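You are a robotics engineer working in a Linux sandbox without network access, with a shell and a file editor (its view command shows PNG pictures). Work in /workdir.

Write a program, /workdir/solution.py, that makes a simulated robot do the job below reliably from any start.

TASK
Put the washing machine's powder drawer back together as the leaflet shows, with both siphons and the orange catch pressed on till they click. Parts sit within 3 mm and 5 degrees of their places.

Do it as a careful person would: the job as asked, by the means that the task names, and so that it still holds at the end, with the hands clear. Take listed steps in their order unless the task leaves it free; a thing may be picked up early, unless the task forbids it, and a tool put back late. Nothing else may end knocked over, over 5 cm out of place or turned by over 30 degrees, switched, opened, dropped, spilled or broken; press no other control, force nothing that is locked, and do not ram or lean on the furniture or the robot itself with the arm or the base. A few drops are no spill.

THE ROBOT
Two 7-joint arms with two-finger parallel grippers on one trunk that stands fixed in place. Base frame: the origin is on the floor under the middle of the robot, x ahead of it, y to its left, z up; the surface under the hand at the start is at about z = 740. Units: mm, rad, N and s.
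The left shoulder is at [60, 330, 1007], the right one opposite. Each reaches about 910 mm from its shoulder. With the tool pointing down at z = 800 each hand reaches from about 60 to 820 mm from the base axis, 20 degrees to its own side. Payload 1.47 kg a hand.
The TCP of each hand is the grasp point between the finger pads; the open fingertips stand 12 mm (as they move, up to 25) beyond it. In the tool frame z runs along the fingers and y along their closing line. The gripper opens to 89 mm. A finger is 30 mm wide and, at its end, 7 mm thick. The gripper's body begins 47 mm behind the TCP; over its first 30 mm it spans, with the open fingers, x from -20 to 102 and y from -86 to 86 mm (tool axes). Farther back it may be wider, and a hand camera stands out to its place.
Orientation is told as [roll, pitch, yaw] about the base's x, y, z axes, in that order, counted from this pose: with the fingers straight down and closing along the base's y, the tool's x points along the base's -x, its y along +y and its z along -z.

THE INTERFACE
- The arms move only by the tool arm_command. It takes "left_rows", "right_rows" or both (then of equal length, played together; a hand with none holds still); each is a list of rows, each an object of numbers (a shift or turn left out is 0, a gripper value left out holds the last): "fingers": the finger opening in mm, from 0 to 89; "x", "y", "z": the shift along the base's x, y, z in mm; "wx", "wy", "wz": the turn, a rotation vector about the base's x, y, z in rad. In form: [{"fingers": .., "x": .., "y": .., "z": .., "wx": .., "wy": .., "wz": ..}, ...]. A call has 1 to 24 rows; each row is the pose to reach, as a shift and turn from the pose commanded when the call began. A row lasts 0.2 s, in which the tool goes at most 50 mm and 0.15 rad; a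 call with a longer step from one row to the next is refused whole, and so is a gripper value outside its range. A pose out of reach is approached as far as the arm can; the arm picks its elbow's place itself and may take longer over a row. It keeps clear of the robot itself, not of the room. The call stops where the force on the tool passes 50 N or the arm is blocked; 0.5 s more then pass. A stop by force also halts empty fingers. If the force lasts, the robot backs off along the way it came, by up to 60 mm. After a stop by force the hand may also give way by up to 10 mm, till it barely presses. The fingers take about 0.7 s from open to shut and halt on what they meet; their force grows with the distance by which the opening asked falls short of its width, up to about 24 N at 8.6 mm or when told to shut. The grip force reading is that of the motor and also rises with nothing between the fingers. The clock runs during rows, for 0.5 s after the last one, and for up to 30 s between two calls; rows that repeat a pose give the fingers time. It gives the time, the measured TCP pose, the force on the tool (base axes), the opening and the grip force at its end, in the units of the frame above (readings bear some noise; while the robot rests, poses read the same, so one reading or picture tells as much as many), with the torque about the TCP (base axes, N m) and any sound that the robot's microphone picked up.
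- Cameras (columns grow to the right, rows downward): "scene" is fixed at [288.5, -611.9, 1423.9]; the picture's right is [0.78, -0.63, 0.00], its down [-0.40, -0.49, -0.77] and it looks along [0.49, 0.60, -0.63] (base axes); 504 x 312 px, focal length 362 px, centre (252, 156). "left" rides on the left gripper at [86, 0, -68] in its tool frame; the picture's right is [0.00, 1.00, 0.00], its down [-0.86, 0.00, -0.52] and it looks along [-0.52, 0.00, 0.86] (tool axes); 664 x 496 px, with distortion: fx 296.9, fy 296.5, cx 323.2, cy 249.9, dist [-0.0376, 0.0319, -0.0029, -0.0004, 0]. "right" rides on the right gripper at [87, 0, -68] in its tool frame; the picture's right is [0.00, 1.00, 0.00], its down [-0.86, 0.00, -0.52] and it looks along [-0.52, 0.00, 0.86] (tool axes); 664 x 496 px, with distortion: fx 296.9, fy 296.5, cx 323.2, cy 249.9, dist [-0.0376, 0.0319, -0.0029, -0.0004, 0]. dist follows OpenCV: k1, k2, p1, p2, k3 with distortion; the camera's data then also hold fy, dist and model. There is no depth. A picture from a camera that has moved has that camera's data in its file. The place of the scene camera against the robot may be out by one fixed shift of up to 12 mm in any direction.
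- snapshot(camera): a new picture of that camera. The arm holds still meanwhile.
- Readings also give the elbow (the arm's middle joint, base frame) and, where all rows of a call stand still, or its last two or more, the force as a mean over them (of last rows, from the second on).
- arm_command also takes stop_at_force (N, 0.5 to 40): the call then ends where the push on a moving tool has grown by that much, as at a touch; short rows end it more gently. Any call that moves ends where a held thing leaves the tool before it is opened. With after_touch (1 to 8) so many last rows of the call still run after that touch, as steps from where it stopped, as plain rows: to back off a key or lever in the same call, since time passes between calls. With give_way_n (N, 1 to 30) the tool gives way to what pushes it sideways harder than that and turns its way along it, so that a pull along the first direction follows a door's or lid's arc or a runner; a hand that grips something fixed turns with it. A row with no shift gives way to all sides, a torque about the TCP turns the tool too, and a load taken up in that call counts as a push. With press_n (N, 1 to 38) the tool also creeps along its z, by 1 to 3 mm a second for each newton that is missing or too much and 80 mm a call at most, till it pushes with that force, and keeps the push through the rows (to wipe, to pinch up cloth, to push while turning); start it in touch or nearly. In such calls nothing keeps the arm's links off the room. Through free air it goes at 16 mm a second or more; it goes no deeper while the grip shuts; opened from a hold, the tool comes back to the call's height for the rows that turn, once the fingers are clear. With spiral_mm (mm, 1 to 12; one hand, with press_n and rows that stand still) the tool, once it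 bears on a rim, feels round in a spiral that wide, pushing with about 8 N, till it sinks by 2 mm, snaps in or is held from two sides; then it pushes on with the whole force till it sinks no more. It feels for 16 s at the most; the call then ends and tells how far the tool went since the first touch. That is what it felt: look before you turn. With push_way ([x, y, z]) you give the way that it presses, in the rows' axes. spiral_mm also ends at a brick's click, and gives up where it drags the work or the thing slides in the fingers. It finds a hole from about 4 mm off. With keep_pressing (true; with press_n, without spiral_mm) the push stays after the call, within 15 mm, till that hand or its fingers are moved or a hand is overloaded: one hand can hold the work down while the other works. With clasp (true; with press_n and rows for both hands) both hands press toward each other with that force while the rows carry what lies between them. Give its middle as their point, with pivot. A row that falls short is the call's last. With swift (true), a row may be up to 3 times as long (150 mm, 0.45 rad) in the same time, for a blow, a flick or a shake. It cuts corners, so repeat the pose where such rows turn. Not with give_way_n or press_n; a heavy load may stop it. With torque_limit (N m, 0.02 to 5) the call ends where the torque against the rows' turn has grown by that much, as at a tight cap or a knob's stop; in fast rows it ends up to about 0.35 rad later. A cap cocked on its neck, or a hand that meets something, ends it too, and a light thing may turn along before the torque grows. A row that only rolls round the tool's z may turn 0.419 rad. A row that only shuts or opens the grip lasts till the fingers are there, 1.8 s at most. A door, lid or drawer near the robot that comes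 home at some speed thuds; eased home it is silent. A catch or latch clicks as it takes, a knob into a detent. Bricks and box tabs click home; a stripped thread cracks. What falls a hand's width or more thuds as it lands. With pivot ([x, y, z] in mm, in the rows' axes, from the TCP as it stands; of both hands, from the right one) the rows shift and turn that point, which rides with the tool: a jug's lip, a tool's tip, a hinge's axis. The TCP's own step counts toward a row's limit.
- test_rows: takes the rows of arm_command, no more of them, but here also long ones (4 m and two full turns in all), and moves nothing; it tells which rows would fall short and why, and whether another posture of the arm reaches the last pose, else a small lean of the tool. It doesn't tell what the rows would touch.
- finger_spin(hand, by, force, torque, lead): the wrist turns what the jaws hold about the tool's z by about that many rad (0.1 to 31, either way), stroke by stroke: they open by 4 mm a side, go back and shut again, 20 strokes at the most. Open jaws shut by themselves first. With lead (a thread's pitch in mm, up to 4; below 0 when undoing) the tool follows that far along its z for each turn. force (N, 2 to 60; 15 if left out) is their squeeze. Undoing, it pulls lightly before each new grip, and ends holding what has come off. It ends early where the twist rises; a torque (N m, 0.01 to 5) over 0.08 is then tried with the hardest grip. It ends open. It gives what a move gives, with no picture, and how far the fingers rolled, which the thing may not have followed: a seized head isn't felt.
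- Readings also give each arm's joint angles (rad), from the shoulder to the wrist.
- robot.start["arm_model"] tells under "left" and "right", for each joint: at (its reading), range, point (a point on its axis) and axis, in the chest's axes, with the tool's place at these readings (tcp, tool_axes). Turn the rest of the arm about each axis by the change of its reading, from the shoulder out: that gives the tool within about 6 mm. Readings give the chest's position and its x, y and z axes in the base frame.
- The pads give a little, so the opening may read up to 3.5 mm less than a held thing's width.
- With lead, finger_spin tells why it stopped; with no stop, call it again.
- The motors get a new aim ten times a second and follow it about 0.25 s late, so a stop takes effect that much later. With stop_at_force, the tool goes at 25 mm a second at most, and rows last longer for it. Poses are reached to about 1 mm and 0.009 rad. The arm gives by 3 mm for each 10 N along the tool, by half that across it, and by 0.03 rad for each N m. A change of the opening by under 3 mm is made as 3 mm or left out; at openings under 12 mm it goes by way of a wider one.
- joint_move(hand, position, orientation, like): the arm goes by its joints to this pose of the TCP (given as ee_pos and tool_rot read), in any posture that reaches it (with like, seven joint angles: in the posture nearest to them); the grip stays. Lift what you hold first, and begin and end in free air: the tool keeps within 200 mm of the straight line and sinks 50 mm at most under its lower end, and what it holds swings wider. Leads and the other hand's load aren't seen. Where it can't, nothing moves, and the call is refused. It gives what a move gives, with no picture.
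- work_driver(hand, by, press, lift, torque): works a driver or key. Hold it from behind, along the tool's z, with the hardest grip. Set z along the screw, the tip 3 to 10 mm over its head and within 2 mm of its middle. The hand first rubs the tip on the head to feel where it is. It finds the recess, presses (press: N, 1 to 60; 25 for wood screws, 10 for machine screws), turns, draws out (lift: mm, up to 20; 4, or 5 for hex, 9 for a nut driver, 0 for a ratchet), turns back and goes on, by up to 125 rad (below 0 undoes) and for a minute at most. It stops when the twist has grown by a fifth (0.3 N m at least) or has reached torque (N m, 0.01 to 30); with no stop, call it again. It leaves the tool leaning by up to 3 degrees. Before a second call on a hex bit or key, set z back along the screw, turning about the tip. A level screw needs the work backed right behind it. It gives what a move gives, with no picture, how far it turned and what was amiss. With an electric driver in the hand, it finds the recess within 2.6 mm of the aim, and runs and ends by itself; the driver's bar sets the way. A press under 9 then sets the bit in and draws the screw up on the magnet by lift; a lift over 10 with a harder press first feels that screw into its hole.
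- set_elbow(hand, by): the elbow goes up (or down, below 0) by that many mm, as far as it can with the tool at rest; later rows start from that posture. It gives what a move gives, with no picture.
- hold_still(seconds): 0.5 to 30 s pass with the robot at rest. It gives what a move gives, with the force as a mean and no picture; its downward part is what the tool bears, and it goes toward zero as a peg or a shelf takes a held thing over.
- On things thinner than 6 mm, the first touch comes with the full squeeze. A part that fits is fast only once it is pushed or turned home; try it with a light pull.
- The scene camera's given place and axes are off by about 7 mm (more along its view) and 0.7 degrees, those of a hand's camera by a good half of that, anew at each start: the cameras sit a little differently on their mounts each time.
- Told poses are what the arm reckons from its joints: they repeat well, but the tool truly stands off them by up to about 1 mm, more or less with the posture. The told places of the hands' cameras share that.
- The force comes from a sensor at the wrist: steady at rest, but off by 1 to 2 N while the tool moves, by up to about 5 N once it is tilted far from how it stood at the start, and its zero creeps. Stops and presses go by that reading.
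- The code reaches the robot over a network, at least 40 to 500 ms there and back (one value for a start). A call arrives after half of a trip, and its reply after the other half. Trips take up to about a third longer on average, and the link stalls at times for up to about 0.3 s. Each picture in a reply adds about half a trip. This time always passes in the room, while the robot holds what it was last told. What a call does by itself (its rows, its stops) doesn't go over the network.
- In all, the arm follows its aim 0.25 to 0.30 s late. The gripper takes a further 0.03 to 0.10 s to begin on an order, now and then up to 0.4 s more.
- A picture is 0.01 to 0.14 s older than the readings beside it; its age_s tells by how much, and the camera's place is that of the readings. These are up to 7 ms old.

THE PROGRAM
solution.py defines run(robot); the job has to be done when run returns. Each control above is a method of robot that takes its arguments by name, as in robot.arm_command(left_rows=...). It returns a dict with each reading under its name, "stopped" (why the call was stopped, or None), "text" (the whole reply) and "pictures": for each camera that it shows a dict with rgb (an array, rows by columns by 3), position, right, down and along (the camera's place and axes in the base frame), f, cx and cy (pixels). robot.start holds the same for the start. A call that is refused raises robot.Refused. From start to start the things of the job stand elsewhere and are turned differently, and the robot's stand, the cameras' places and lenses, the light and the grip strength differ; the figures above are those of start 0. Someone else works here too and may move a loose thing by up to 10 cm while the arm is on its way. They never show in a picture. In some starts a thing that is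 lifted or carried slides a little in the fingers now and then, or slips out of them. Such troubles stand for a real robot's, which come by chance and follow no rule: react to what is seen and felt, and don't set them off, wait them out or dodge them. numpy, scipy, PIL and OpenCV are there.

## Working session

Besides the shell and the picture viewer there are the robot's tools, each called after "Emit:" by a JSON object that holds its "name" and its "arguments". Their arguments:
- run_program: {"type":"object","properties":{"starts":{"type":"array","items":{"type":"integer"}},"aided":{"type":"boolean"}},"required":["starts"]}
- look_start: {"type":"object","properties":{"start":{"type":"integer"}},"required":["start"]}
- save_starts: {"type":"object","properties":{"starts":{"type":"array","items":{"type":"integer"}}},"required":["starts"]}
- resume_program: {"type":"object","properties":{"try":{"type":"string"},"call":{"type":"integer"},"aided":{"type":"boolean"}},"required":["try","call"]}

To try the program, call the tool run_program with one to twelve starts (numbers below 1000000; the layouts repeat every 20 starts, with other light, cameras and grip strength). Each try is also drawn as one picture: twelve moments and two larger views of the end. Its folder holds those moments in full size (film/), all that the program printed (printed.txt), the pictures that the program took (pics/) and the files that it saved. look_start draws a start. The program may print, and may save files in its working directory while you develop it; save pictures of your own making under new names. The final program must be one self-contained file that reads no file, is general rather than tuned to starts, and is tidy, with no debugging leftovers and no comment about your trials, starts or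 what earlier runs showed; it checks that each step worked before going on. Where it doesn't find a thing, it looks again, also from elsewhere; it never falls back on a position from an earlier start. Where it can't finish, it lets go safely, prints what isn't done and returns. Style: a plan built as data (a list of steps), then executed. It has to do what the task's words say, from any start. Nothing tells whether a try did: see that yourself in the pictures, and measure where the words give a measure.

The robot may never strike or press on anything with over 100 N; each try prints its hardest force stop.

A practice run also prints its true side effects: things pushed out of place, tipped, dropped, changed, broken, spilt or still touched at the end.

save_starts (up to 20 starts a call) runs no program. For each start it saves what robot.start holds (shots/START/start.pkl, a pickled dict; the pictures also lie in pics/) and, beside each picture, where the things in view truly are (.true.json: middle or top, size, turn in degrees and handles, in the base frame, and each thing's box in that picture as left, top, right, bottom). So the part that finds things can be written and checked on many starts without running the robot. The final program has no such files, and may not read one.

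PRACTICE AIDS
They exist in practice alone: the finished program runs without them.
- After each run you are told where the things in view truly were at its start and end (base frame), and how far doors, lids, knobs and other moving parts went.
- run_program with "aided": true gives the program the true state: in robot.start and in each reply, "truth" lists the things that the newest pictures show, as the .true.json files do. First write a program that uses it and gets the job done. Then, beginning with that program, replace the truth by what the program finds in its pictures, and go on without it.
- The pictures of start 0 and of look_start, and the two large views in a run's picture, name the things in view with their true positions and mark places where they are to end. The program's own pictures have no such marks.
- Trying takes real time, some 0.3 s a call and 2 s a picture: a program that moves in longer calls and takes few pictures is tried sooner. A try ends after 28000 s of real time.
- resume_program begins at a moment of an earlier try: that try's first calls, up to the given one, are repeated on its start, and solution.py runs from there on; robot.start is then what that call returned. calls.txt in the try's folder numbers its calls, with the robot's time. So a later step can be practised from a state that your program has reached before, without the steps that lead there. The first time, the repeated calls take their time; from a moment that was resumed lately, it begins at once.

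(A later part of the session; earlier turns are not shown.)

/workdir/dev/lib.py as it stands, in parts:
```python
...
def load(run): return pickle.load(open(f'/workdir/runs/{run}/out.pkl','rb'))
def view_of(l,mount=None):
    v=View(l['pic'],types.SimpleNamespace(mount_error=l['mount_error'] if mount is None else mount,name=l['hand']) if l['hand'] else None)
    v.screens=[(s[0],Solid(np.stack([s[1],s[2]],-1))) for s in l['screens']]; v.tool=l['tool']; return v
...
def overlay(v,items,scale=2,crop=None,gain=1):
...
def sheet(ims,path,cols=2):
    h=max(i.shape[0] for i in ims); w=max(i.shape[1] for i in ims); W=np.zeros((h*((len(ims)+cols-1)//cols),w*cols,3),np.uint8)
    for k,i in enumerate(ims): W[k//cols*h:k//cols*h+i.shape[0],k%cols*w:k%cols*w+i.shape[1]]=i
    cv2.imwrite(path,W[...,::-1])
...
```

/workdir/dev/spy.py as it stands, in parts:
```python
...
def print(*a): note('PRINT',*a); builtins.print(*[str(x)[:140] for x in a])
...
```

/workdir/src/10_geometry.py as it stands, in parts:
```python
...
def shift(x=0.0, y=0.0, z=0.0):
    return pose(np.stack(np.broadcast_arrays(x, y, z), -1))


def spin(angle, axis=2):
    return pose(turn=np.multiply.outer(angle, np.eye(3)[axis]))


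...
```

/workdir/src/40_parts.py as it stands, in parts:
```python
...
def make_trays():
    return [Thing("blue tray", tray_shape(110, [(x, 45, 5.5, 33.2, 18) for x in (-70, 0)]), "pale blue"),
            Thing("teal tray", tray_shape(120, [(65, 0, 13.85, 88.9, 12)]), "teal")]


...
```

```bash
cd /workdir && cat src/50_workplace.py src/60_choices.py
```

```text
# ---------------------------------------------------------------- looking about and getting about

LIKELY, SURE = 0.45, 0.58  # scores of sightings
CLEAR_Z = TABLE_Z + 77     # above everything loose, wherever it stands


class Workplace:
    """What the robot knows of the things on the table, and how it comes to know it."""

    def __init__(self, robot):
        self.robot, self.hands = robot, [Hand(robot, "left"), Hand(robot, "right")]
        self.drawer, self.trays, self.bystanders = make_drawer(), make_trays(), make_bystanders()
        self.parts = make_parts(*self.trays)
        self.overviews, self.random = [], np.random.default_rng(0)

    @property
    def things(self):
        return [self.drawer, *self.trays, *(part for part in self.parts if not part.fitted)]

    def other(self, hand):
        return self.hands[hand is self.hands[0]]

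    def holder(self, thing):
        return next((hand for hand in self.hands if hand.load is thing), None)

    def known(self, *but):
        return [(thing.T, thing.shape) for thing in self.things if not thing.lost and thing not in but]

    def obstacles(self, *but):
        return self.known(*but) + [(thing.T, room) for thing, room in self.bystanders.items() if not thing.lost]

    def arm(self, hand):
        return [(hand.T, hand.solid), (hand.forearm_pose(hand.T), FOREARM)]

    def room(self, hand, poses, fingers=None):
        """At each pose of the tool: the least gap round the arm and its load, and the height of their lowest point."""
        obstacles = self.obstacles(hand.load) + self.arm(self.other(hand))
        solid = hand.solid if fingers is None else gripper(round(hand.opening), fingers)
        moving = [(solid, poses), (FOREARM, hand.forearm_pose(poses))]
        if hand.load:
            moving.append((hand.load.shape, poses @ inv(hand.grip["G"])))
        return (np.min([clearance(solid, at, obstacles) for solid, at in moving], 0),
                np.min([solid.lowest(at) for solid, at in moving], 0))

    # ---- moving through free air

    def route(self, hand, *targets, fingers=None):
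        """Waypoints to the last target: up as far as is needed, across, and down. None where there is no way."""
        height = TABLE_Z
        while height < TABLE_Z + 420:
            start, *rest = (hand.raised(T, height) for T in (hand.T, *targets))
            gap, lowest = self.room(hand, np.concatenate([[start], hand.path(rest, 20, 0.15, start)[0]]), fingers)
            if gap.min() > 8 and lowest.min() > CLEAR_Z - 1:
                waypoints = [start, *rest, targets[-1]]
                lean = max(lean_of(T @ DOWN) for T in waypoints)
                return waypoints if lean < 0.35 or hand.can_follow(waypoints) else None
            height = max(height, min(T[2, 3] for T in (start, *rest))) + max(CLEAR_Z - lowest.min(), 0 if gap.min() > 8 else 12)
        return None

    def travel(self, hand, *targets, fingers=None):
        """Goes to the last target by way of the others. Returns whether there was a way."""
        waypoints = self.route(hand, *targets, fingers=fingers)
        if waypoints:
            if fingers is not None and hand.solid.lowest(hand.T) < CLEAR_Z - 1:
                hand.go(waypoints[0])
            hand.go(*waypoints, fingers=fingers, rest=1)
        return bool(waypoints)

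    def parking(self, hand):
        y = np.mean([tray.T[1, 3] for tray in self.trays]) + 360 * hand.side
        return shift(470, y, 1020) @ spin(np.pi) @ DOWN

    def is_parked(self, hand):
        return norm(hand.T - self.parking(hand)) < 40

    def park(self, hand):
        if self.is_parked(hand):
            return
        if not self.travel(hand, self.parking(hand)):
            hand.go(hand.raised(hand.T, 1000))
            hand.unfold(self.parking(hand))
        elif not hand.load and abs(hand.read("joint angles")[4]) > 1.3:
            hand.unfold(self.parking(hand))

    def call(self, spot):
        """The free hand best placed for a spot; the other one makes way."""
        hand = min((hand for hand in self.hands if not hand.load),
                   key=lambda hand: norm((spot - hand.shoulder)[:2]) + 90 * self.is_parked(hand))
        self.park(self.other(hand))
        return hand

    # ---- taking pictures

    def look(self, hand):
        view, other = hand.look(), self.other(hand)
        view.screens += [(other.T, Solid(finger_boxes(other.opening, margin=1))), *self.arm(other)]
        return view

    def look_at(self, hand, points, distance, count, *but):
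        """Views of the points from directions that differ and in which little hides them."""
        centre, views, other = points.mean(0), [], self.other(hand)
        farther, yaw, slant = np.array(list(product((0, 45, 110), turns(16), (0.2, 0.5, 0.8)))).T
        poses = hand.aimed(centre, distance + farther, yaw, slant)
        eyes = (poses @ hand.mount)[:, :3, 3]
        cost = 0.4 * hand.strain(poses) + 0.3 * farther + 25 * np.abs(slant - 0.55) + self.random.uniform(0, 3, len(poses))
        gap, lowest = self.room(hand, poses, 89)
        cost[(gap < 18) | (lowest < CLEAR_Z)] = np.inf
        screens = [(inv(T), solid) for T, solid in self.known(*but) + self.arm(other)]
        for k in np.flatnonzero(np.isfinite(cost)):
            cost[k] += 70 * np.any([solid.hides(apply(M, eyes[k]), apply(M, points)) for M, solid in screens], 0).mean()
        while len(views) < count:
            k = np.argmin(cost + 3 * np.abs(hand.unwrapped_yaw(poses) - hand.yaw))
            if np.isinf(cost[k]):
                break
            cost[k] = np.inf
            if self.travel(hand, poses[k], fingers=89):
                views.append(self.look(hand))
                angle = norm(unit(eyes - centre) - unit(eyes[k] - centre), axis=1)
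                cost += 70 * np.exp(-(angle / 0.6) ** 2)
        return views

    def look_closely(self, hand, thing, count):
        points = apply(thing.T, thing.shape.filling)
        points += thing.centre - points.mean(0)
        return self.look_at(hand, points, 160 + 0.45 * thing.shape.radius, count, thing)

    def on_wood(self, points):
        """Which points of the table's plane the overviews show as bare table, or hide behind the drawer."""
        bare = np.zeros(len(points), bool)
        for view in self.overviews:
            light, wood = view.image[..., 1], view.mask("wood")
            wood = wood & (light > 0.6 * np.median(light[wood]))
            bare |= view.shows(points) & (wood[view.cells(view.pixels(apply(inv(view.camera), points)))]
                                          | ~view.shows(points, [view.drawer]))
        return bare

    # ---- finding things

    def survey(self):
        """Finds the drawer, the trays and what stands about, from high above."""
        jitter = self.random.uniform(-60, 60, 3) * (1, 1, 0) if self.overviews else 0
        free, batches = [hand for hand in self.hands if not hand.load], []
        for hand in self.hands:
            hand.go(hand.raised(hand.T, 1110))
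        for hand in free:
            spots = np.array([(x, 210 * hand.side, TABLE_Z) for x in (430, 610)]) + jitter
            near, far = hand.aimed(spots, 460, np.full(2, np.pi), np.full(2, 0.25))
            hand.unfold(near)
            batches.append([self.look(hand)])
            hand.go(hand.raised(far, 0), fingers=89, rest=1)
            batches[-1].append(self.look(hand))
        self.overviews = sum(batches, [])
        for thing in self.bystanders:
            if thing.lost:
                scene = View(self.robot.snapshot(camera="scene")["pictures"]["scene"])
                self.find_standing(thing, [[scene]]) or self.find_standing(thing, batches)
        for thing in (self.drawer, *self.trays):
            if thing.lost and not self.find_standing(thing, batches):
                raise Trouble(f"the {thing.name} is not to be seen")
        for view in self.overviews:
            view.drawer = self.drawer.T, self.drawer.shape.hull

    def find_standing(self, thing, batches):
        region = (200, -780, TABLE_Z), (1120, 780, TABLE_Z + thing.shape.bounds[:, 2].max())
        rest = shift(z=[TABLE_Z]) @ thing.stance
        return self.accept(thing, max((find(thing, views, region, self.known(thing), rest) for views in batches), key=evidence))

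    def accept(self, thing, sighting, least=LIKELY):
        thing.lost = sighting.score < least or sighting.count < 50
        if not thing.lost:
            thing.T = thing.levelled(sighting.T)
        return not thing.lost

    def calibrate(self, hand):
        """Finds how the hand's camera sits on its mount, by looking at the drawer from all round."""
        self.park(self.other(hand))
        views = self.look_closely(hand, self.drawer, 5)
        if not self.accept(self.drawer, calibrate(hand, self.drawer.shape, self.drawer.T, views, self.known(self.drawer)), 0.55):
            hand.mount_error = np.eye(4)
            raise Trouble("the drawer is not where it was put")

    def take_stock(self, tray):
        """Finds the parts that stand on a tray."""
        views = self.look_at(self.call(tray.centre), apply(tray.T, tray.shape.bounds), 270, 3, tray)
        if not self.accept(tray, refit(tray, tray.T, views, (8, 8, 2, 0.003, 0.003, 0.05), self.known(tray))):
            raise Trouble(f"the {tray.name} has been moved")
        corners = apply(tray.T, tray.shape.bounds)
        for part in sorted((part for part in self.parts if part.tray is tray), key=lambda part: part.colour == "grey"):
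            region = corners.min(0), corners.max(0) + (0, 0, 60)
            part.vague = not self.accept(part, find(part, views, region, self.known(part), shift(z=[TRAY_Z])), SURE)
            if part.lost:
                part.T = tray.T

    def update(self, views, *but):
        """Corrects the poses of the things that the views show well, and notes which are gone."""
        for thing in self.things:
            if thing.lost or thing in but or self.holder(thing):
                continue
            known, points = self.known(thing), apply(thing.T, thing.shape.lifted[::7])
            near = [view for view in views if norm(view.camera[:3, 3] - thing.centre) < 290 + thing.shape.radius / 2]
            shown = [view for view in near if view.shows(points, known).mean() > 0.4]
            if shown:
                sighting = refit(thing, thing.T, shown, (2, 2, 0.7, 0.004, 0.004, 2 / thing.shape.radius), known)
                if sighting.score < 0.3 or sighting.score > SURE:
                    self.accept(thing, sighting)
        for thing in (self.drawer, *self.trays):
            if thing.lost:
                raise Trouble(f"the {thing.name} has been moved")

    def seek(self, part, views, centre, reach):
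        """The best sighting of a part, lying anyhow, within reach of a centre."""
        region = (*(centre[:2] - reach), TABLE_Z), (*(centre[:2] + reach), TABLE_Z + 110)
        rests = np.concatenate([part.rests(level, tipped) for level in (TABLE_Z, TRAY_Z) for tipped in (False, True)])
        return find(part, views, region, self.known(part), rests, tumbled=True)

    def examine(self, part):
        """Makes a part out from close by, where it is thought to be. Returns whether it is there."""
        part.views = views = self.look_closely(self.call(part.centre), part, 3 if part.vague else 2)
        self.update(views, part)
        sighting = refit(part, part.T, views, (2.5, 2.5, 1.5, 0.02, 0.02, 0.06), self.known(part), tumbled=True)
        if views and (part.vague or sighting.score < SURE):
            sighting = max(sighting, self.seek(part, views, part.centre, part.shape.radius + 20), key=evidence)
        part.vague = not self.accept(part, sighting)
        return not part.lost

    def locate(self, part, areas=12):
        """Examines a part; where it is not as last known, seeks it ever farther from there."""
        if not part.lost and self.examine(part):
            return True
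        last = np.array([*part.centre[:2], TABLE_Z + 20])
        others = np.array(list(product((400, 590, 780), np.arange(-600, 601, 200), [TABLE_Z + 20])))
        for centre in [last, last, *others[np.argsort(norm(others - last, axis=1))]][:areas]:
            views = self.look_at(self.call(centre), centre + 70 * heading(turns(8)), 270, 3)
            self.update(views, part)
            part.vague = True
            if views and self.accept(part, self.seek(part, views, centre, 130), 0.35) and self.examine(part):
                return True
        part.T = pose(last - part.shape.middle)
        return False


# ---------------------------------------------------------------- choosing grips and where to take them

STANDOFF = 40  # how far back along the tool a hand starts to reach for a thing


@dataclass
class Way:
    """What to do with a part that is held by a grip: fit it, set it down or hand it over at a target."""
    cost: float
    grip: np.void
    action: str
    target: np.ndarray
    next_grip: np.void = None


class Planner(Workplace):
    """Chooses among the grips by reach, by room, and by how near they bring a part to its place."""

    def goal(self, part):
        return self.drawer.T @ pose(part.place)

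    def crowding(self, hand, tools, grips, obstacles):
        """The cost of coming to each of these poses among the obstacles; infinite where the hand doesn't fit."""
        gap = clearance(FOREARM, hand.forearm_pose(tools), obstacles) - 10
        for back, up in ((0, 0), (15, 0), (STANDOFF, 0), (STANDOFF, 35)):
            left = np.flatnonzero(gap > 0.3)
            poses = shift(z=up) @ tools[left] @ shift(z=-back)
            gap[left] = np.minimum(gap[left], for_grips(grips[left], lambda solid, k: clearance(solid, poses[k], obstacles)))
        return np.where(gap > 0.3, 30 / (1 + gap.clip(0)), np.inf)

    def sample(self, grips):
        """The best grips and a random share of the rest."""
        return np.concatenate([grips[:1200], self.random.permutation(grips[1200:])[:2500]])

    def picks(self, hand, thing, max_lean=0.9):
        """The grips by which a hand can take a thing from where it is."""
        grips = self.sample(with_cost(thing.grips, hand.strain(thing.T @ thing.grips["G"], max_lean)))
        for failure in thing.failures:
            grips["cost"] += 40 * (norm((grips["G"] - failure["G"]) * (25, 25, 25, 1), axis=(1, 2)) < 15)
        return with_cost(grips, self.crowding(hand, thing.T @ grips["G"], grips, self.obstacles(thing)))

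    def placings(self, hand, part, grips, action, targets, extra=0.0, max_lean=1.15):
        """The ways to bring a part to one of the targets, each with its extra cost; the best first."""
        upright = (targets[:, 2, :3] @ grips["G"][:, :3, 2].T).min(0, initial=1) < -np.cos(max_lean)
        grips = grips[upright][:100000 // max(len(targets), 100)]
        tools = targets @ grips["G"][:, None]
        cost = grips["cost"][:, None] + extra + hand.strain(tools, max_lean)
        i, j = cheapest(np.where(hand.solid.hull.lowest(tools) > TABLE_Z - 70, cost, np.inf), 2500)
        cost = cost[i, j] + self.crowding(hand, tools[i, j], grips[i], self.obstacles(part))
        return [Way(cost[k], grips[i[k]], action, targets[j[k]]) for k in cheapest(cost)[0]]

    def fittings(self, hand, part, grips):
        goals = self.goal(part) @ part.twins
        across = np.abs((goals @ grips["G"][:, None])[..., :3, 1] @ self.drawer.T[:3, 1])
        return self.placings(hand, part, grips, "insert", goals, max_lean=0.55)

    def spots(self, part):
        """A few free places on the table and the trays, with the cost of each."""
        spots = np.array(list(product(np.arange(360, 800, 20), np.arange(-560, 561, 20), [TABLE_Z])))
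        for tray in self.trays:
            spots[tray.shape.hull.contains(apply(inv(tray.T), spots + (0, 0, 5))), 2] = TRAY_Z
        round_about = spots[:, None] + 60 * heading(turns(6))
        spots = spots[(spots[:, 2] == TRAY_Z) | self.on_wood(round_about.reshape(-1, 3)).reshape(-1, 6).all(1)]
        edges = [apply(thing.T, thing.shape.points) for thing in (*self.things, *self.bystanders)
                 if not thing.lost and thing is not part]
        free = cKDTree(np.vstack(edges)[:, :2]).query(spots[:, :2])[0] - part.shape.radius
        cost = np.where(free > 10, (55 - free).clip(0) + 0.06 * norm(spots - part.centre, axis=1), np.inf)
        cost += 0.1 * (norm(spots - self.drawer.centre, axis=1) - 200).clip(0)
        chosen = []
        for k in cheapest(cost)[0]:
            if len(chosen) < 6 and all(norm(spots[k] - spots[other]) > 75 for other in chosen):
                chosen.append(k)
        return spots[chosen], cost[chosen]

    def restings(self, hand, part, grips, tipped):
        """The ways to leave a part standing or, if tipped, on a side, so that it can be taken anew."""
        spots, costs = self.spots(part)
        targets = np.reshape([pose(spot * (1, 1, 0)) @ spin(turns(12))[:, None] @ part.rests(spot[2], tipped)
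                              for spot in spots], (-1, 4, 4))
        extra = np.repeat(costs, len(targets) // max(len(spots), 1)) + (250 if tipped else 60)
        return self.placings(hand, part, grips, "set_down", targets, extra)

    def handovers(self, giver, part, grips):
        """The ways to pass a part to the other hand, by a grip with which that one can fit it."""
        taker, grips = self.other(giver), grips[:400]
        seconds = self.sample(with_cost(part.grips, 40 * lean_of(part.grips["G"] @ DOWN)))
        best = {way.grip["G"].tobytes(): way for way in reversed(self.fittings(taker, part, seconds))}
        seconds = np.array([way.grip for way in best.values()], GRIP)
        angle = np.arccos((grips["G"][:, :3, 2] @ seconds["G"][:, :3, 2].T).clip(-1, 1))
        cost = grips["cost"][:, None] + [way.cost for way in best.values()] + 25 * np.abs(angle - 1.6)
        i, j = cheapest(np.where((angle > 0.9) & (angle < 2.2), cost, np.inf), 6000)
        firsts, seconds, gap = grips[i], seconds[j], np.inf
        for back in (0, 20):
            between = inv(firsts["G"]) @ seconds["G"] @ shift(z=-back)
            gap = np.minimum(gap, for_grips(firsts, lambda first, k: for_grips(
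                seconds[k], lambda second, m: first.gaps(second, between[k][m]))))
        cost = np.where(gap > 4, cost[i, j] + 100 / gap.clip(1), np.inf)
        k, = cheapest(cost, 300)
        firsts, seconds, cost = firsts[k], seconds[k], cost[k]

        spots, costs = self.spots(part)
        spots, costs = np.vstack([spots, self.drawer.centre + (0, 0, 10)]), np.append(costs, 70)
        a, b = firsts["G"][:, :3, 2], seconds["G"][:, :3, 2]
        across = heading(-giver.side * np.pi / 2 + np.linspace(-0.8, 0.8, 5))
        meetings = pose(spots + (0, 0, 75 + part.shape.radius))[:, None] @ facing(np.array([0, 0, -1.0]), across)
        targets = meetings.reshape(-1, 4, 4) @ inv(facing(a + b, a - b, part.shape.middle))[:, None]
        giving, taking = targets @ firsts["G"][:, None], targets @ seconds["G"][:, None]
        cost = cost[:, None] + costs.repeat(5) + (giver.strain(giving, 1.15) + taker.strain(taking, 1.15)) / 2
        i, j = cheapest(cost, 300)
        obstacles = self.obstacles(part)
        cost = (cost[i, j] + self.crowding(giver, giving[i, j], firsts[i], obstacles)
                + self.crowding(taker, taking[i, j], seconds[i], obstacles))
        return [Way(cost[k] + 40, firsts[i[k]], "hand_over", targets[i[k], j[k]], seconds[i[k]]) for k in cheapest(cost)[0]]

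    def ways(self, hand, part, grips):
        """The ways to go on with a part, by the most direct means that these grips allow."""
        means = [self.fittings, *[partial(self.restings, tipped=False)] * part.stands, self.handovers,
                 partial(self.restings, tipped=True)]
        return next(filter(None, (means(hand, part, grips) for means in means)), []) if len(grips) else []

    def berth(self):
        """A pose for the drawer on bare table between the trays, its rail toward the teal one, that both hands reach."""
        blue, teal = (tray.centre for tray in self.trays)
        middle, side = (blue + teal) / 2, np.sign(teal[1] - blue[1])
        x, y = np.array(list(product(np.arange(400, 700, 10), middle[1] + np.arange(-60, 61, 10)))).T
        berths, outline = shift(x, y, TABLE_Z) @ spin(side * np.pi / 2), Solid([(-125, 146, -75, 75, 0, 70)])
        gap = np.min([solid.gaps(outline, inv(T) @ berths) for T, solid in self.obstacles(self.drawer)], 0)
        corners = apply(berths, outline.bounds * (1.1, 1.4, 0))
        cost = 0.15 * np.hypot(x - middle[0] + 100, y - middle[1]) + (45 - gap).clip(0)
        cost += 200 * (1 - self.on_wood(corners.reshape(-1, 3)).reshape(len(x), -1).mean(1))
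        for hand, end in product(self.hands, (-112, 136)):
            short = 45 - hand.spare_reach(berths @ shift(end, 0, 110) @ DOWN)
            cost += short.clip(0) * (0.7 if hand.side * side * end > 0 else 0.15)
        return berths[np.argmin(np.where(gap > 6, cost, np.inf))]

    def slides(self, berth):
        """The ways to slide the drawer toward its berth, as (hand, grip, the drawer's poses); the best first."""
        drawer, options, t = self.drawer, [], np.linspace(0, 1, 17)
        obstacles = self.obstacles(drawer)
        way, turn = (berth - drawer.T)[:3, 3] * (1, 1, 0), wrap(yaw_of(berth) - yaw_of(drawer.T))
        early, late = (2 * t).clip(0, 1), (2 * t - 1).clip(0, 1)
        picks = {hand: self.picks(hand, drawer, 0.3)[:600] for hand in self.hands}
        for share, (going, turning) in product((1, 0.5, 0), ((t, t), (early, late), (late, early))):
            poses = pose(drawer.T[:3, 3] + going[:, None] * way) @ spin(yaw_of(drawer.T) + share * turn * turning)
            gap = np.min([solid.gaps(drawer.shape.hull, inv(T) @ poses) for T, solid in obstacles], 0)
            detour = 150 * (1 - share) + 30 * (np.minimum(gap[0], 10) - gap).clip(0).max()
            for hand, grips in picks.items():
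                tools = poses @ grips["G"][:, None]
                cost = grips["cost"] + hand.strain(tools).max(1) + detour
                cost[np.abs(np.diff(hand.wrist_roll(tools))).max(1) > 2] = np.inf
                cost += self.crowding(hand, tools[:, -1], grips, obstacles)
                options += [(cost[k], hand, grips[k], poses) for k in cheapest(cost, 2)[0]]
        return [option[1:] for option in sorted(options, key=lambda option: option[0])]
```

```bash
cd /workdir && cat src/70_job.py dev/spy.py dev/lib.py
```

```text
# ---------------------------------------------------------------- doing the job


class Job(Planner):
    """The steps of the job. Each one checks its own work and raises Trouble where it has to be begun again."""

    berthed = None  # where the drawer was put

    def catch_up(self):
        """Finds whatever has been moved, and brings the drawer back within reach."""
        if any(thing.lost for thing in (self.drawer, *self.trays)):
            self.survey()
        if self.berthed is not None and self.drawer.apart(self.drawer.T, self.berthed) > 35:
            self.stage()

    def take(self, hand, thing, grip, slack=1.0):
        """Reaches for a thing, looks that it is still there, and grips it. Returns whether there was a way."""
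        def tool(back):
            return hand.raised(thing.T @ grip["G"] @ shift(z=-back), 0)

        if not self.travel(hand, tool(STANDOFF), fingers=grip["opening"]):
            return False
        view, known = self.look(hand), self.known(thing)
        slacks = slack * np.array((1, 1, 0.7, 0.003, 0.003, 0.01))
        sighting = fit(thing.shape, thing.T, [view], slacks, known)
        if sighting.count > 80 and sighting.score < 0.4:
            thing.lost = not self.holder(thing)
            raise Trouble(f"the {thing.name} has moved")
        views = [view for view in thing.views if view.hand is hand]
        thing.T = thing.levelled((fit(thing.shape, thing.T, [*views, view], slacks, known, search=False) if views else sighting).T)
        thing.views = []
        thing.failures.append(grip)
        if hand.move(tool(STANDOFF - 2), tool(0), step=4, rest=1, stop_at_force=6) and norm(hand.T - tool(0)) > 2.5:
            hand.move(tool(STANDOFF))
            thing.vague = True
            raise Trouble(f"the {hand.name} hand met something on its way to the {thing.name}")
        hand.close_on(thing, grip)
        return True

    def stage(self):
        """Slides the drawer to where both hands reach all of it."""
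        berth = self.berth()
        for _ in range(4):
            if self.drawer.apart(self.drawer.T, berth) < 15:
                self.berthed = berth
                return
            for hand, grip, poses in self.slides(berth):
                if not hand.load:
                    self.park(self.other(hand))
                    if self.take(hand, self.drawer, grip, slack=7):
                        try:
                            hand.go(*(hand.T @ inv(poses[0] @ grip["G"]) @ poses[1:] @ grip["G"]), step=14, rest=1)
                        finally:
                            hand.let_go()
                        self.drawer.failures.clear()
                        break
        raise Trouble("the drawer cannot be brought within reach")

    # ---- bringing a part to its place

    def install(self, part):
        for _ in range(8):
            if self.holder(part):
                self.deliver(self.holder(part), part)
            elif not self.locate(part):
                raise Trouble(f"the {part.name} is not to be seen")
            elif not self.in_place(part):
                self.pick_up(part)
            elif part.clicks and not part.clicked:
                self.press(part)
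            else:
                part.fitted = True
                self.drawer.shape = self.drawer.shape.plus(part.shape, part.place)
                return
        raise Trouble(f"the {part.name} does not go into its place")

    def in_place(self, part):
        """Whether it sits in its place or, where it has yet to click, just over it."""
        T, limit = part.T, 4.5 if part.clicks else 2.3
        off = apply(inv(self.goal(part)), part.centre) - part.shape.middle
        turn = norm(turn_of(inv(self.goal(part)) @ T @ part.twins)[:, :2 if part.symmetry > 2 else 3], axis=1).min()
        return norm(off[:2]) < 2.6 and abs(off[2]) < limit and turn < (0.2 if part.clicks else 0.08)

    def pick_up(self, part):
        for other in self.things:
            if other.lost and other.vague is not None:
                if not self.locate(other, areas=2):
                    other.vague = None
        options = [(way, hand) for hand in self.hands for way in self.ways(hand, part, self.picks(hand, part))[:60:10]]
        for way, hand in sorted(options, key=lambda option: option[0].cost):
            self.park(self.other(hand))
            if self.take(hand, part, way.grip):
                part.clicked = False
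                if hand.move(hand.raised(hand.T, hand.T[2, 3] + 25), step=4, stop_at_force=12):
                    hand.let_go()
                    part.vague = True
                    raise Trouble(f"the {part.name} is stuck")
                part.failures.pop()
                return
        part.vague = True
        raise Trouble(f"neither hand can take the {part.name}")

    def deliver(self, hand, part):
        """Takes a held part as near to its place as its grip allows."""
        for way in self.ways(hand, part, np.array([hand.grip]))[:40:4]:
            self.park(self.other(hand))
            if getattr(self, way.action)(hand, part, way):
                return
        self.put_aside(hand)

    def put_aside(self, hand):
        """Sets the load down on a free place, just as it is held."""
        part = hand.load
        self.park(self.other(hand))
        for spot in self.spots(part)[0]:
            lowest = min(part.shape.lowest(part.T), hand.solid.lowest(hand.T))
            target = pose(spot - (*part.centre[:2], lowest)) @ part.T
            if hand.spare_reach(target @ hand.grip["G"]) > 5 and self.set_down(hand, part, Way(0, hand.grip, "", target)):
                return
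        self.lower_and_let_go(hand, hand.T[2, 3] - TABLE_Z)

    def set_down(self, hand, part, way):
        if not self.travel(hand, shift(z=14) @ way.target @ hand.grip["G"]):
            return False
        self.lower_and_let_go(hand, 22)
        return True

    def lower_and_let_go(self, hand, depth):
        part = hand.load
        hand.move(shift(z=-depth) @ hand.T, step=2, stop_at_force=3)
        hand.let_go()
        part.vague = True

    def regauge(self, hand, views):
        """Measures how the held part sits in the fingers, where it may have slid or swung."""
        part, pads = hand.load, hand.T @ shift(z=tip_depth(hand.opening) - 6)
        straight, swung = (fit(part.shape, part.T, views, slack, self.known(part), pads)
                           for slack in ((2.5, 0.7, 2.5, 0.003, 0.003, 0.003), (4, 0.7, 4, 0.02, 0.12, 0.02)))
        sighting = swung if swung.score > straight.score + 0.03 else straight
        if sighting.score < LIKELY:
            sighting = max(sighting, fit(part.shape, part.T, views, (8, 1, 8, 0.03, 0.35, 0.03), self.known(part), pads),
                           key=evidence)
        if sighting.score > 0.35:
            hand.grip["G"] = inv(sighting.T) @ hand.T
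            hand.arrive(hand.T, hand.yaw)
        return sighting.score > 0.35

    def hand_over(self, giver, part, way):
        taker = self.other(giver)
        if not self.travel(giver, way.target @ giver.grip["G"]):
            return False
        part.views = self.look_closely(taker, part, 2)
        self.regauge(giver, part.views)
        if part.apart(part.T, way.target) > 8:
            return True
        if not self.take(taker, part, way.next_grip):
            return False
        part.failures.pop()
        giver.let_go()
        self.park(giver)
        return True

    def insert(self, hand, part, way):
        """Lowers a part into its place, by what both cameras see and by feel, and lets it go there."""
        twin = inv(self.goal(part)) @ way.target

        def tool(height, along=0.0, aside=0.0):
            return self.goal(part) @ shift(along, aside, height) @ twin @ hand.grip["G"]

        entry = part.entry - part.place[2]
        hover = max(part.entry, 50) + 12 - part.place[2]
        side = np.sign(apply(inv(self.drawer.T), part.centre)[1])
        beside = tool(hover, aside=side * 100 - part.place[1])
        if not self.travel(hand, *[beside] * int(hand.spare_reach(beside) > 10), tool(hover)):
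            return False
        for _ in range(3):
            self.gauge(hand)
            if not np.isfinite(self.crowding(hand, tool(0)[None], np.array([hand.grip]), self.obstacles(part))[0]):
                break
            hand.go(tool(entry + 4, part.lead), step=6, rest=1)
            self.follow_drawer(self.look(hand), 0.7)
            snaps = hand.snaps
            if self.lower(hand, part, tool):
                part.clicked = hand.snaps > snaps
                hand.let_go()
                part.T = self.goal(part)
                return True
            hand.go(hand.raised(hand.T, tool(hover)[2, 3]), tool(hover), step=6, rest=1)
        self.put_aside(hand)
        return True

    def follow_drawer(self, view, slack):
        drawer = self.drawer
        sighting = fit(drawer.shape, drawer.T, [view], slack * np.array((1, 1, 0.5, 0.002, 0.002, 0.007)), self.known(drawer))
        if sighting.score > 0.4:
            drawer.T = drawer.levelled(sighting.T)
        return sighting

    def gauge(self, hand):
        """Measures the drawer and the held part with the other hand's camera, from the side, and with this one's."""
        watcher, drawer = self.other(hand), self.drawer
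        stances = product((285, 340), (1.05, 0.8), (0.35, -0.2))
        poses = (watcher.aimed(hand.load.centre, far, -watcher.side * (np.pi / 2 - off), slant) for far, slant, off in stances)
        for T in poses:
            if norm(T - watcher.T) < 12 or (np.isfinite(watcher.strain(T)) and self.room(watcher, T[None], 89)[0] > 15
                                            and self.travel(watcher, T, fingers=89)):
                break
        side_view = self.look(watcher)
        sighting = self.follow_drawer(side_view, 4)
        if sighting.score < 0.4:
            drawer.lost = True
            raise Trouble("the drawer has been moved")
        own_view = self.look(hand)
        self.follow_drawer(own_view, 1.2)
        side_view.told = drawer.T @ inv(sighting.T) @ side_view.told
        self.regauge(hand, [side_view, own_view])

    def lower(self, hand, part, tool):
        """Goes down gently; where the part meets a rim, feels round for the way in. Returns whether it is down."""
        def height():
            return (inv(self.goal(part)) @ part.T)[2, 3]

        entry = part.entry - part.place[2]
        for to, along, step in ((entry + 2, part.lead, 2), (entry - 9, part.lead, 1.5), (entry - 13, 0, 1.5), (4, 0, 4), (-5, 0, 1)):
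            if -5 <= to < height() and hand.move(tool(to, along), step=step, stop_at_force=5):
                break
        for _ in range(2):
            if height() > 4.5:
                hand.move(hand.T, rest=2, press_n=10, spiral_mm=4, push_way=[0, 0, -1])
                if height() <= 4.5:
                    self.regauge(hand, [self.look(hand)])
        return height() <= 4.5

    def press(self, part):
        """Presses a part home with the shut fingertips, and listens for its click."""
        hand, top = self.call(part.centre), self.goal(part) @ shift(z=part.shape.bounds[:, 2].max())
        tools = top @ spin(turns(8)) @ shift(z=tip_depth(0)) @ DOWN
        grips = np.zeros(len(tools), GRIP)
        k = np.argmin(hand.strain(tools) + self.crowding(hand, shift(z=1) @ tools, grips, self.obstacles(part)))
        if not self.travel(hand, shift(z=16) @ tools[k], fingers=0):
            raise Trouble(f"the {part.name} cannot be reached")
        snaps = hand.snaps
        hand.move(shift(z=-3) @ tools[k], step=2, stop_at_force=4)
        hand.move(hand.T, rest=8, press_n=34, push_way=[0, 0, -1])
        part.clicked = hand.snaps > snaps
        hand.go(shift(z=35) @ tools[k], step=8)

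    # ---- the end

    def withdraw(self):
        for hand in self.hands:
            if hand.load:
                self.put_aside(hand)
        for hand in self.hands:
            self.park(hand)


# ---------------------------------------------------------------- the plan


@dataclass
class Step:
    name: str
    action: callable
    attempts: int = 4


def make_plan(job):
    return [
        Step("find the drawer and the trays", job.survey),
        Step("bring the drawer within reach", job.stage, 6),
        *(Step(f"calibrate the {hand.name} camera", partial(job.calibrate, hand)) for hand in job.hands),
        *(Step(f"find the parts on the {tray.name}", partial(job.take_stock, tray)) for tray in job.trays),
        *(Step(f"fit the {part.name}", partial(job.install, part), 10) for part in job.parts),
        Step("take the hands clear", job.withdraw),
    ]


def carry_out(job, step):
    for attempt in range(step.attempts):
        try:
            if attempt:
                job.catch_up()
            step.action()
            return True
        except (Trouble, job.robot.Refused) as trouble:
            print(f"Trying to {step.name}: {trouble}")
    return False


def run(robot):
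    job = Job(robot)
    plan = make_plan(job)
    for number, step in enumerate(plan):
        if not carry_out(job, step):
            carry_out(job, plan[-1])
            print("Not done:", "; ".join(step.name for step in plan[number:]))
            return
    print("The drawer is back together.")


# ================================================================ DEV ONLY
import pickle, time, traceback, builtins
LOG=[]; LF=open('log.txt','w'); DEPTH=[0]; S=type('S',(),dict(job=None,robot=None,truth={}))
def note(*a): builtins.print('  '*DEPTH[0]+' '.join(str(x) for x in a),file=LF,flush=True)
def print(*a): note('PRINT',*a); builtins.print(*[str(x)[:140] for x in a])
def fmt(T): return f"{T[:3,3].round(1)} {np.degrees(turn_of(T)).round(1)}"
class Spy:
    def __init__(s,r): s.r=r; s.start=r.start; s.Refused=r.Refused; s.n=0; s.last=r.start; s.t=0
    def __getattr__(s,k):
        def f(**kw):
            s.n+=1; s.last=r=getattr(s.r,k)(**kw); s.t=r.get('t',s.t)
            for t in r.get('truth') or []: S.truth[t['name']]=t
            for x in r['text'].split('\n'):
                if x.startswith('heard') or 'stopped' in x and 'as was asked' not in x or 'out of reach' in x or 'short' in x or 'spiral_mm' in kw and not x.startswith(('left_','right_','chest','t:','left joints','right joints')): note('!!',s.n,x[:170])
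            return r
        return f
def name_of(x):
    if isinstance(x,(Thing,Hand)): return x.name
    if isinstance(x,Way): return f"<{x.action} {x.cost:.0f} {name_of(x.grip)} at {x.target[:3,3].round()}"+(f" next {name_of(x.next_grip)}" if x.next_grip is not None else '')+">"
    if isinstance(x,np.void): return f"grip(w{x['width']:.0f}/{x['opening']:.0f} tip{apply(x['G'],(0,0,tip_depth(x['width']))).round()} z{x['G'][:3,2].round(2)} c{x['cost']:.0f})"
    if isinstance(x,(int,float,bool,np.bool_)): return str(x)
    if isinstance(x,Sighting): return f"{x.score:.2f}/{x.count}"
    return '.'
def where(t):
    if t.T is None: return '-'
    r=S.truth.get(t.name); s=f"at {t.centre.round()} lean {np.degrees(lean_of(t.T)):.0f} yaw {np.degrees(yaw_of(t.T)):.0f}"
    return s+(f" TRUE err {(t.centre-r['centre']).round()} tilt {r['tilt']} yaw {r['yaw']}" if r else '')
def trace(cls,name,after=None,before=True):
    old=getattr(cls,name)
    def new(self,*a,**k):
        if before: note(f"{name}({', '.join(name_of(x) for x in a)}) call {S.robot.n} t {S.robot.t:.0f} cpu {time.process_time():.0f}")
        DEPTH[0]+=before
        try: r=old(self,*a,**k)
        finally: DEPTH[0]-=before
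        if after: after(self,r,*a)
        return r
    setattr(cls,name,new)
for n in 'survey stage calibrate take_stock install locate examine pick_up deliver put_aside set_down hand_over insert press take gauge withdraw inspect nudge'.split():
    if hasattr(Job,n): trace(Job,n)
trace(Job,'calibrate',lambda s,r,h:note('  mount',fmt(h.mount_error),'drawer',fmt(s.drawer.T)),False)
trace(Job,'accept',lambda s,r,t,g,*a:note('accept' if r else 'REJECT',t.name,name_of(g),where(t)),False)
trace(Job,'berth',lambda s,r:note('berth',fmt(r)),False)
trace(Job,'in_place',lambda s,r,p:norm(p.centre-apply(s.goal(p),p.shape.middle))<25 and note('in_place',r,fmt(shift(*-p.shape.middle)@inv(s.goal(p))@p.T@pose(p.shape.middle))),False)
trace(Job,'lower',lambda s,r,h,p,t:note('lower',r,fmt(inv(s.goal(p))@p.T)),False)
trace(Job,'route',lambda s,r,h,*a:r is None and note('NO ROUTE',h.name,fmt(a[-1]@DOWN)),False)
def _fd(old):
    def new(s,v,k):
        T=s.drawer.T; r=old(s,v,k); note('drawer by',v.hand.name,name_of(r),fmt(inv(T)@r.T)); return r
    return new
Job.follow_drawer=_fd(Job.follow_drawer)
def _rg(old):
    def new(s,h,vs):
        G=h.grip['G'].copy(); S.fits=[]; r=old(s,h,vs); F=shift(z=tip_depth(h.opening)-6); note('regauge',r,S.fits,fmt(inv(F)@inv(h.grip['G'])@G@F)); return r
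    return new
Job.regauge=_rg(Job.regauge); S.fits=[]
_fit=fit
def fit(*a,**k):
    r=_fit(*a,**k); S.fits.append(name_of(r)); return r
def _look(s,v,h):
    LOG.append(dict(tag=' '.join(f.name for f in traceback.extract_stack() if f.name not in('new','<module>'))[-70:],hand=h.name,pic=S.robot.last['pictures'][h.name],tool=h.T.copy(),mount_error=h.mount_error.copy(),screens=[(T,x.lo,x.hi) for T,x in v.screens],truth=S.robot.last.get('truth'),
        things={t.name:t.T for t in [s.drawer,*s.trays,*s.parts,*s.bystanders]},lost=[t.name for t in s.things if t.lost],fitted=[p.name for p in s.parts if p.fitted],call=S.robot.n))
trace(Job,'look',_look,False)
_run=run
def run(robot):
    np.set_printoptions(suppress=True,linewidth=200); S.robot=Spy(robot)
    try: _run(S.robot)
    except Exception as e: note(traceback.format_exc()); builtins.print('CRASH',repr(e)[:100])
    finally: note('END call',S.robot.n,'t',S.robot.t,'cpu',time.process_time(),'pics',len(LOG)); pickle.dump(LOG,open('out.pkl','wb'))
import pickle,sys,numpy as np,cv2,types,time,glob,json
src=''.join(open(f).read() for f in sorted(glob.glob('/workdir/src/[1-7]*.py')))
exec(src)
np.set_printoptions(suppress=True,precision=2,linewidth=160)
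def fmt(T): return f"{T[:3,3].round(2)} {np.degrees(turn_of(T)).round(2)}"
def load(run): return pickle.load(open(f'/workdir/runs/{run}/out.pkl','rb'))
def view_of(l,mount=None):
    v=View(l['pic'],types.SimpleNamespace(mount_error=l['mount_error'] if mount is None else mount,name=l['hand']) if l['hand'] else None)
    v.screens=[(s[0],Solid(np.stack([s[1],s[2]],-1))) for s in l['screens']]; v.tool=l['tool']; return v
def truth_of(l,name):
    r=next((t for t in l['truth'] if t['name']==name),None)
    if r is None: return None
    T=shift(*r['centre'][:2],r['foot_top_z'][0])@spin(np.radians(r['yaw']))
    return T@shift(-4.15) if name=='powder drawer' else T
def overlay(v,items,scale=2,crop=None,gain=1):
    im=cv2.resize(np.clip(v.image*float(gain),0,255).astype(np.uint8),None,fx=scale,fy=scale,interpolation=cv2.INTER_CUBIC); allp=[]
    for shape,T,col,screens in items:
        uv=(v.outline(shape,T,screens)[0]+.5)*scale-.5; allp.append(uv)
        for p in uv: cv2.circle(im,(int(p[0]*16),int(p[1]*16)),10,col,-1,cv2.LINE_AA,4)
    if crop=='auto':
        P=np.vstack(allp); a=np.maximum(P.min(0)-20,0).astype(int); b=(P.max(0)+20).astype(int); im=im[a[1]:b[1],a[0]:b[0]]
    elif crop: im=im[crop[1]*scale:crop[3]*scale,crop[0]*scale:crop[2]*scale]
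    return im
def sheet(ims,path,cols=2):
    h=max(i.shape[0] for i in ims); w=max(i.shape[1] for i in ims); W=np.zeros((h*((len(ims)+cols-1)//cols),w*cols,3),np.uint8)
    for k,i in enumerate(ims): W[k//cols*h:k//cols*h+i.shape[0],k%cols*w:k%cols*w+i.shape[1]]=i
    cv2.imwrite(path,W[...,::-1])
def zoom(v,c,r,n=300,items=(),gamma=.7):
    C=apply(inv(v.camera),[c]); u=v.pixels(C)[0]; s=r*v.focal/C[0,2]; k=n/(2*s)
    im=cv2.warpAffine(v.image,np.array([[k,0,n/2-k*u[0]],[0,k,n/2-k*u[1]]]),(n,n),flags=cv2.INTER_CUBIC).clip(0,255); im=(255*(im/255.)**gamma).astype(np.uint8)
    for shape,T,col in items:
        for p in (v.outline(shape,T)[0]-u)*k+n/2: cv2.circle(im,(int(p[0]*16),int(p[1]*16)),10,col,-1,cv2.LINE_AA,4)
    return im
OLD=['010_start2','010_start3','010_start4','011_start20','011_start21','011_start25','011_start26','011_start27','011_start28','011_start29','011_start30']
```

```bash
cd /workdir && cat > dev/t6.py <<'E'
from lib import *
L=load('014_start27')
for i,l in enumerate(L): print(i,l['call'],l['hand'],l['tag'][-50:],[ (t['name'],t['centre'],t['yaw'],t['size']) for t in (l['truth'] or []) if 'tray' in t['name']] if i in(0,2,30,33) else '')
E
cd dev && python t6.py
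```

```text
0 4 left e_as_main _run_code run run carry_out survey _look [('blue parts tray', [609.0, 273.0, 749.0], -79.0, [240.0, 220.0, 18.0]), ('teal parts tray', [594.0, -335.0, 746.0], -95.0, [240.0, 240.0, 12.0])]
1 6 left e_as_main _run_code run run carry_out survey _look 
2 8 right e_as_main _run_code run run carry_out survey _look [('blue parts tray', [609.0, 273.0, 749.0], -79.0, [240.0, 220.0, 18.0]), ('teal parts tray', [594.0, -335.0, 746.0], -95.0, [240.0, 240.0, 12.0])]
3 10 right e_as_main _run_code run run carry_out survey _look 
4 16 left  _run_code run run carry_out catch_up survey _look 
5 18 left  _run_code run run carry_out catch_up survey _look 
6 20 right  _run_code run run carry_out catch_up survey _look 
7 22 right  _run_code run run carry_out catch_up survey _look 
8 26 left  _run_code run run carry_out catch_up survey _look 
9 28 left  _run_code run run carry_out catch_up survey _look 
10 30 right  _run_code run run carry_out catch_up survey _look 
11 32 right  _run_code run run carry_out catch_up survey _look 
12 36 left e_as_main _run_code run run carry_out survey _look 
13 38 left e_as_main _run_code run run carry_out survey _look 
14 40 right e_as_main _run_code run run carry_out survey _look 
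15 42 right e_as_main _run_code run run carry_out survey _look 
16 45 right _main _run_code run run carry_out stage take _look 
17 50 right _main _run_code run run carry_out stage take _look 
18 55 right _main _run_code run run carry_out stage take _look 
19 64 left run carry_out calibrate look_closely look_at _look 
20 66 left run carry_out calibrate look_closely look_at _look 
21 69 left run carry_out calibrate look_closely look_at _look 
22 72 left run carry_out calibrate look_closely look_at _look 
23 74 left run carry_out calibrate look_closely look_at _look 
24 77 right run carry_out calibrate look_closely look_at _look 
25 79 right run carry_out calibrate look_closely look_at _look 
26 82 right run carry_out calibrate look_closely look_at _look 
27 85 right run carry_out calibrate look_closely look_at _look 
28 87 right run carry_out calibrate look_closely look_at _look 
29 90 left un_code run run carry_out take_stock look_at _look 
30 92 left un_code run run carry_out take_stock look_at _look [('blue parts tray', [609.0, 273.0, 749.0], -79.0, [240.0, 220.0, 18.0]), ('teal parts tray', [594.0, -335.0, 746.0], -95.0, [240.0, 240.0, 12.0])]
31 95 left un_code run run carry_out take_stock look_at _look 
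32 99 left  _run_code run run carry_out catch_up survey _look 
33 101 left  _run_code run run carry_out catch_up survey _look [('blue parts tray', [609.0, 273.0, 749.0], -79.0, [240.0, 220.0, 18.0]), ('teal parts tray', [594.0, -335.0, 746.0], -95.0, [240.0, 240.0, 12.0])]
34 103 right  _run_code run run carry_out catch_up survey _look 
35 105 right  _run_code run run carry_out catch_up survey _look 
36 108 left un_code run run carry_out take_stock look_at _look 
37 110 left un_code run run carry_out take_stock look_at _look 
38 113 left un_code run run carry_out take_stock look_at _look 
39 116 right un_code run run carry_out take_stock look_at _look 
40 118 right un_code run run carry_out take_stock look_at _look 
41 121 right un_code run run carry_out take_stock look_at _look 
42 125 left  _run_code run run carry_out catch_up survey _look 
43 127 left  _run_code run run carry_out catch_up survey _look 
44 129 right  _run_code run run carry_out catch_up survey _look 
45 131 right  _run_code run run carry_out catch_up survey _look 
46 134 right un_code run run carry_out take_stock look_at _look 
47 136 right un_code run run carry_out take_stock look_at _look 
48 139 right un_code run run carry_out take_stock look_at _look 
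49 143 left  _run_code run run carry_out catch_up survey _look 
50 145 left  _run_code run run carry_out catch_up survey _look 
51 147 right  _run_code run run carry_out catch_up survey _look 
52 149 right  _run_code run run carry_out catch_up survey _look 
53 153 left  _run_code run run carry_out catch_up survey _look 
54 155 left  _run_code run run carry_out catch_up survey _look 
55 157 right  _run_code run run carry_out catch_up survey _look 
56 159 right  _run_code run run carry_out catch_up survey _look 
57 162 right un_code run run carry_out take_stock look_at _look 
58 164 right un_code run run carry_out take_stock look_at _look 
59 167 right un_code run run carry_out take_stock look_at _look 
```

```bash
cd /workdir && cat > dev/t6.py <<'E'
from lib import *
L=load('014_start27'); B,Tl=make_trays()
TB=shift(609,273,740)@spin(np.radians(-79)); TT=shift(594,-335,740)@spin(np.radians(-95))
ims=[]
for i,t,T in ((36,B,TB),(46,Tl,TT),(47,Tl,TT),(2,Tl,TT)):
    v=view_of(L[i]); ims.append(overlay(v,[(t.shape,T,(255,0,0),())],scale=2,crop='auto'))
sheet(ims,'/tmp/a.png',2)
E
cd dev && python t6.py
```

```text
(no output)
```

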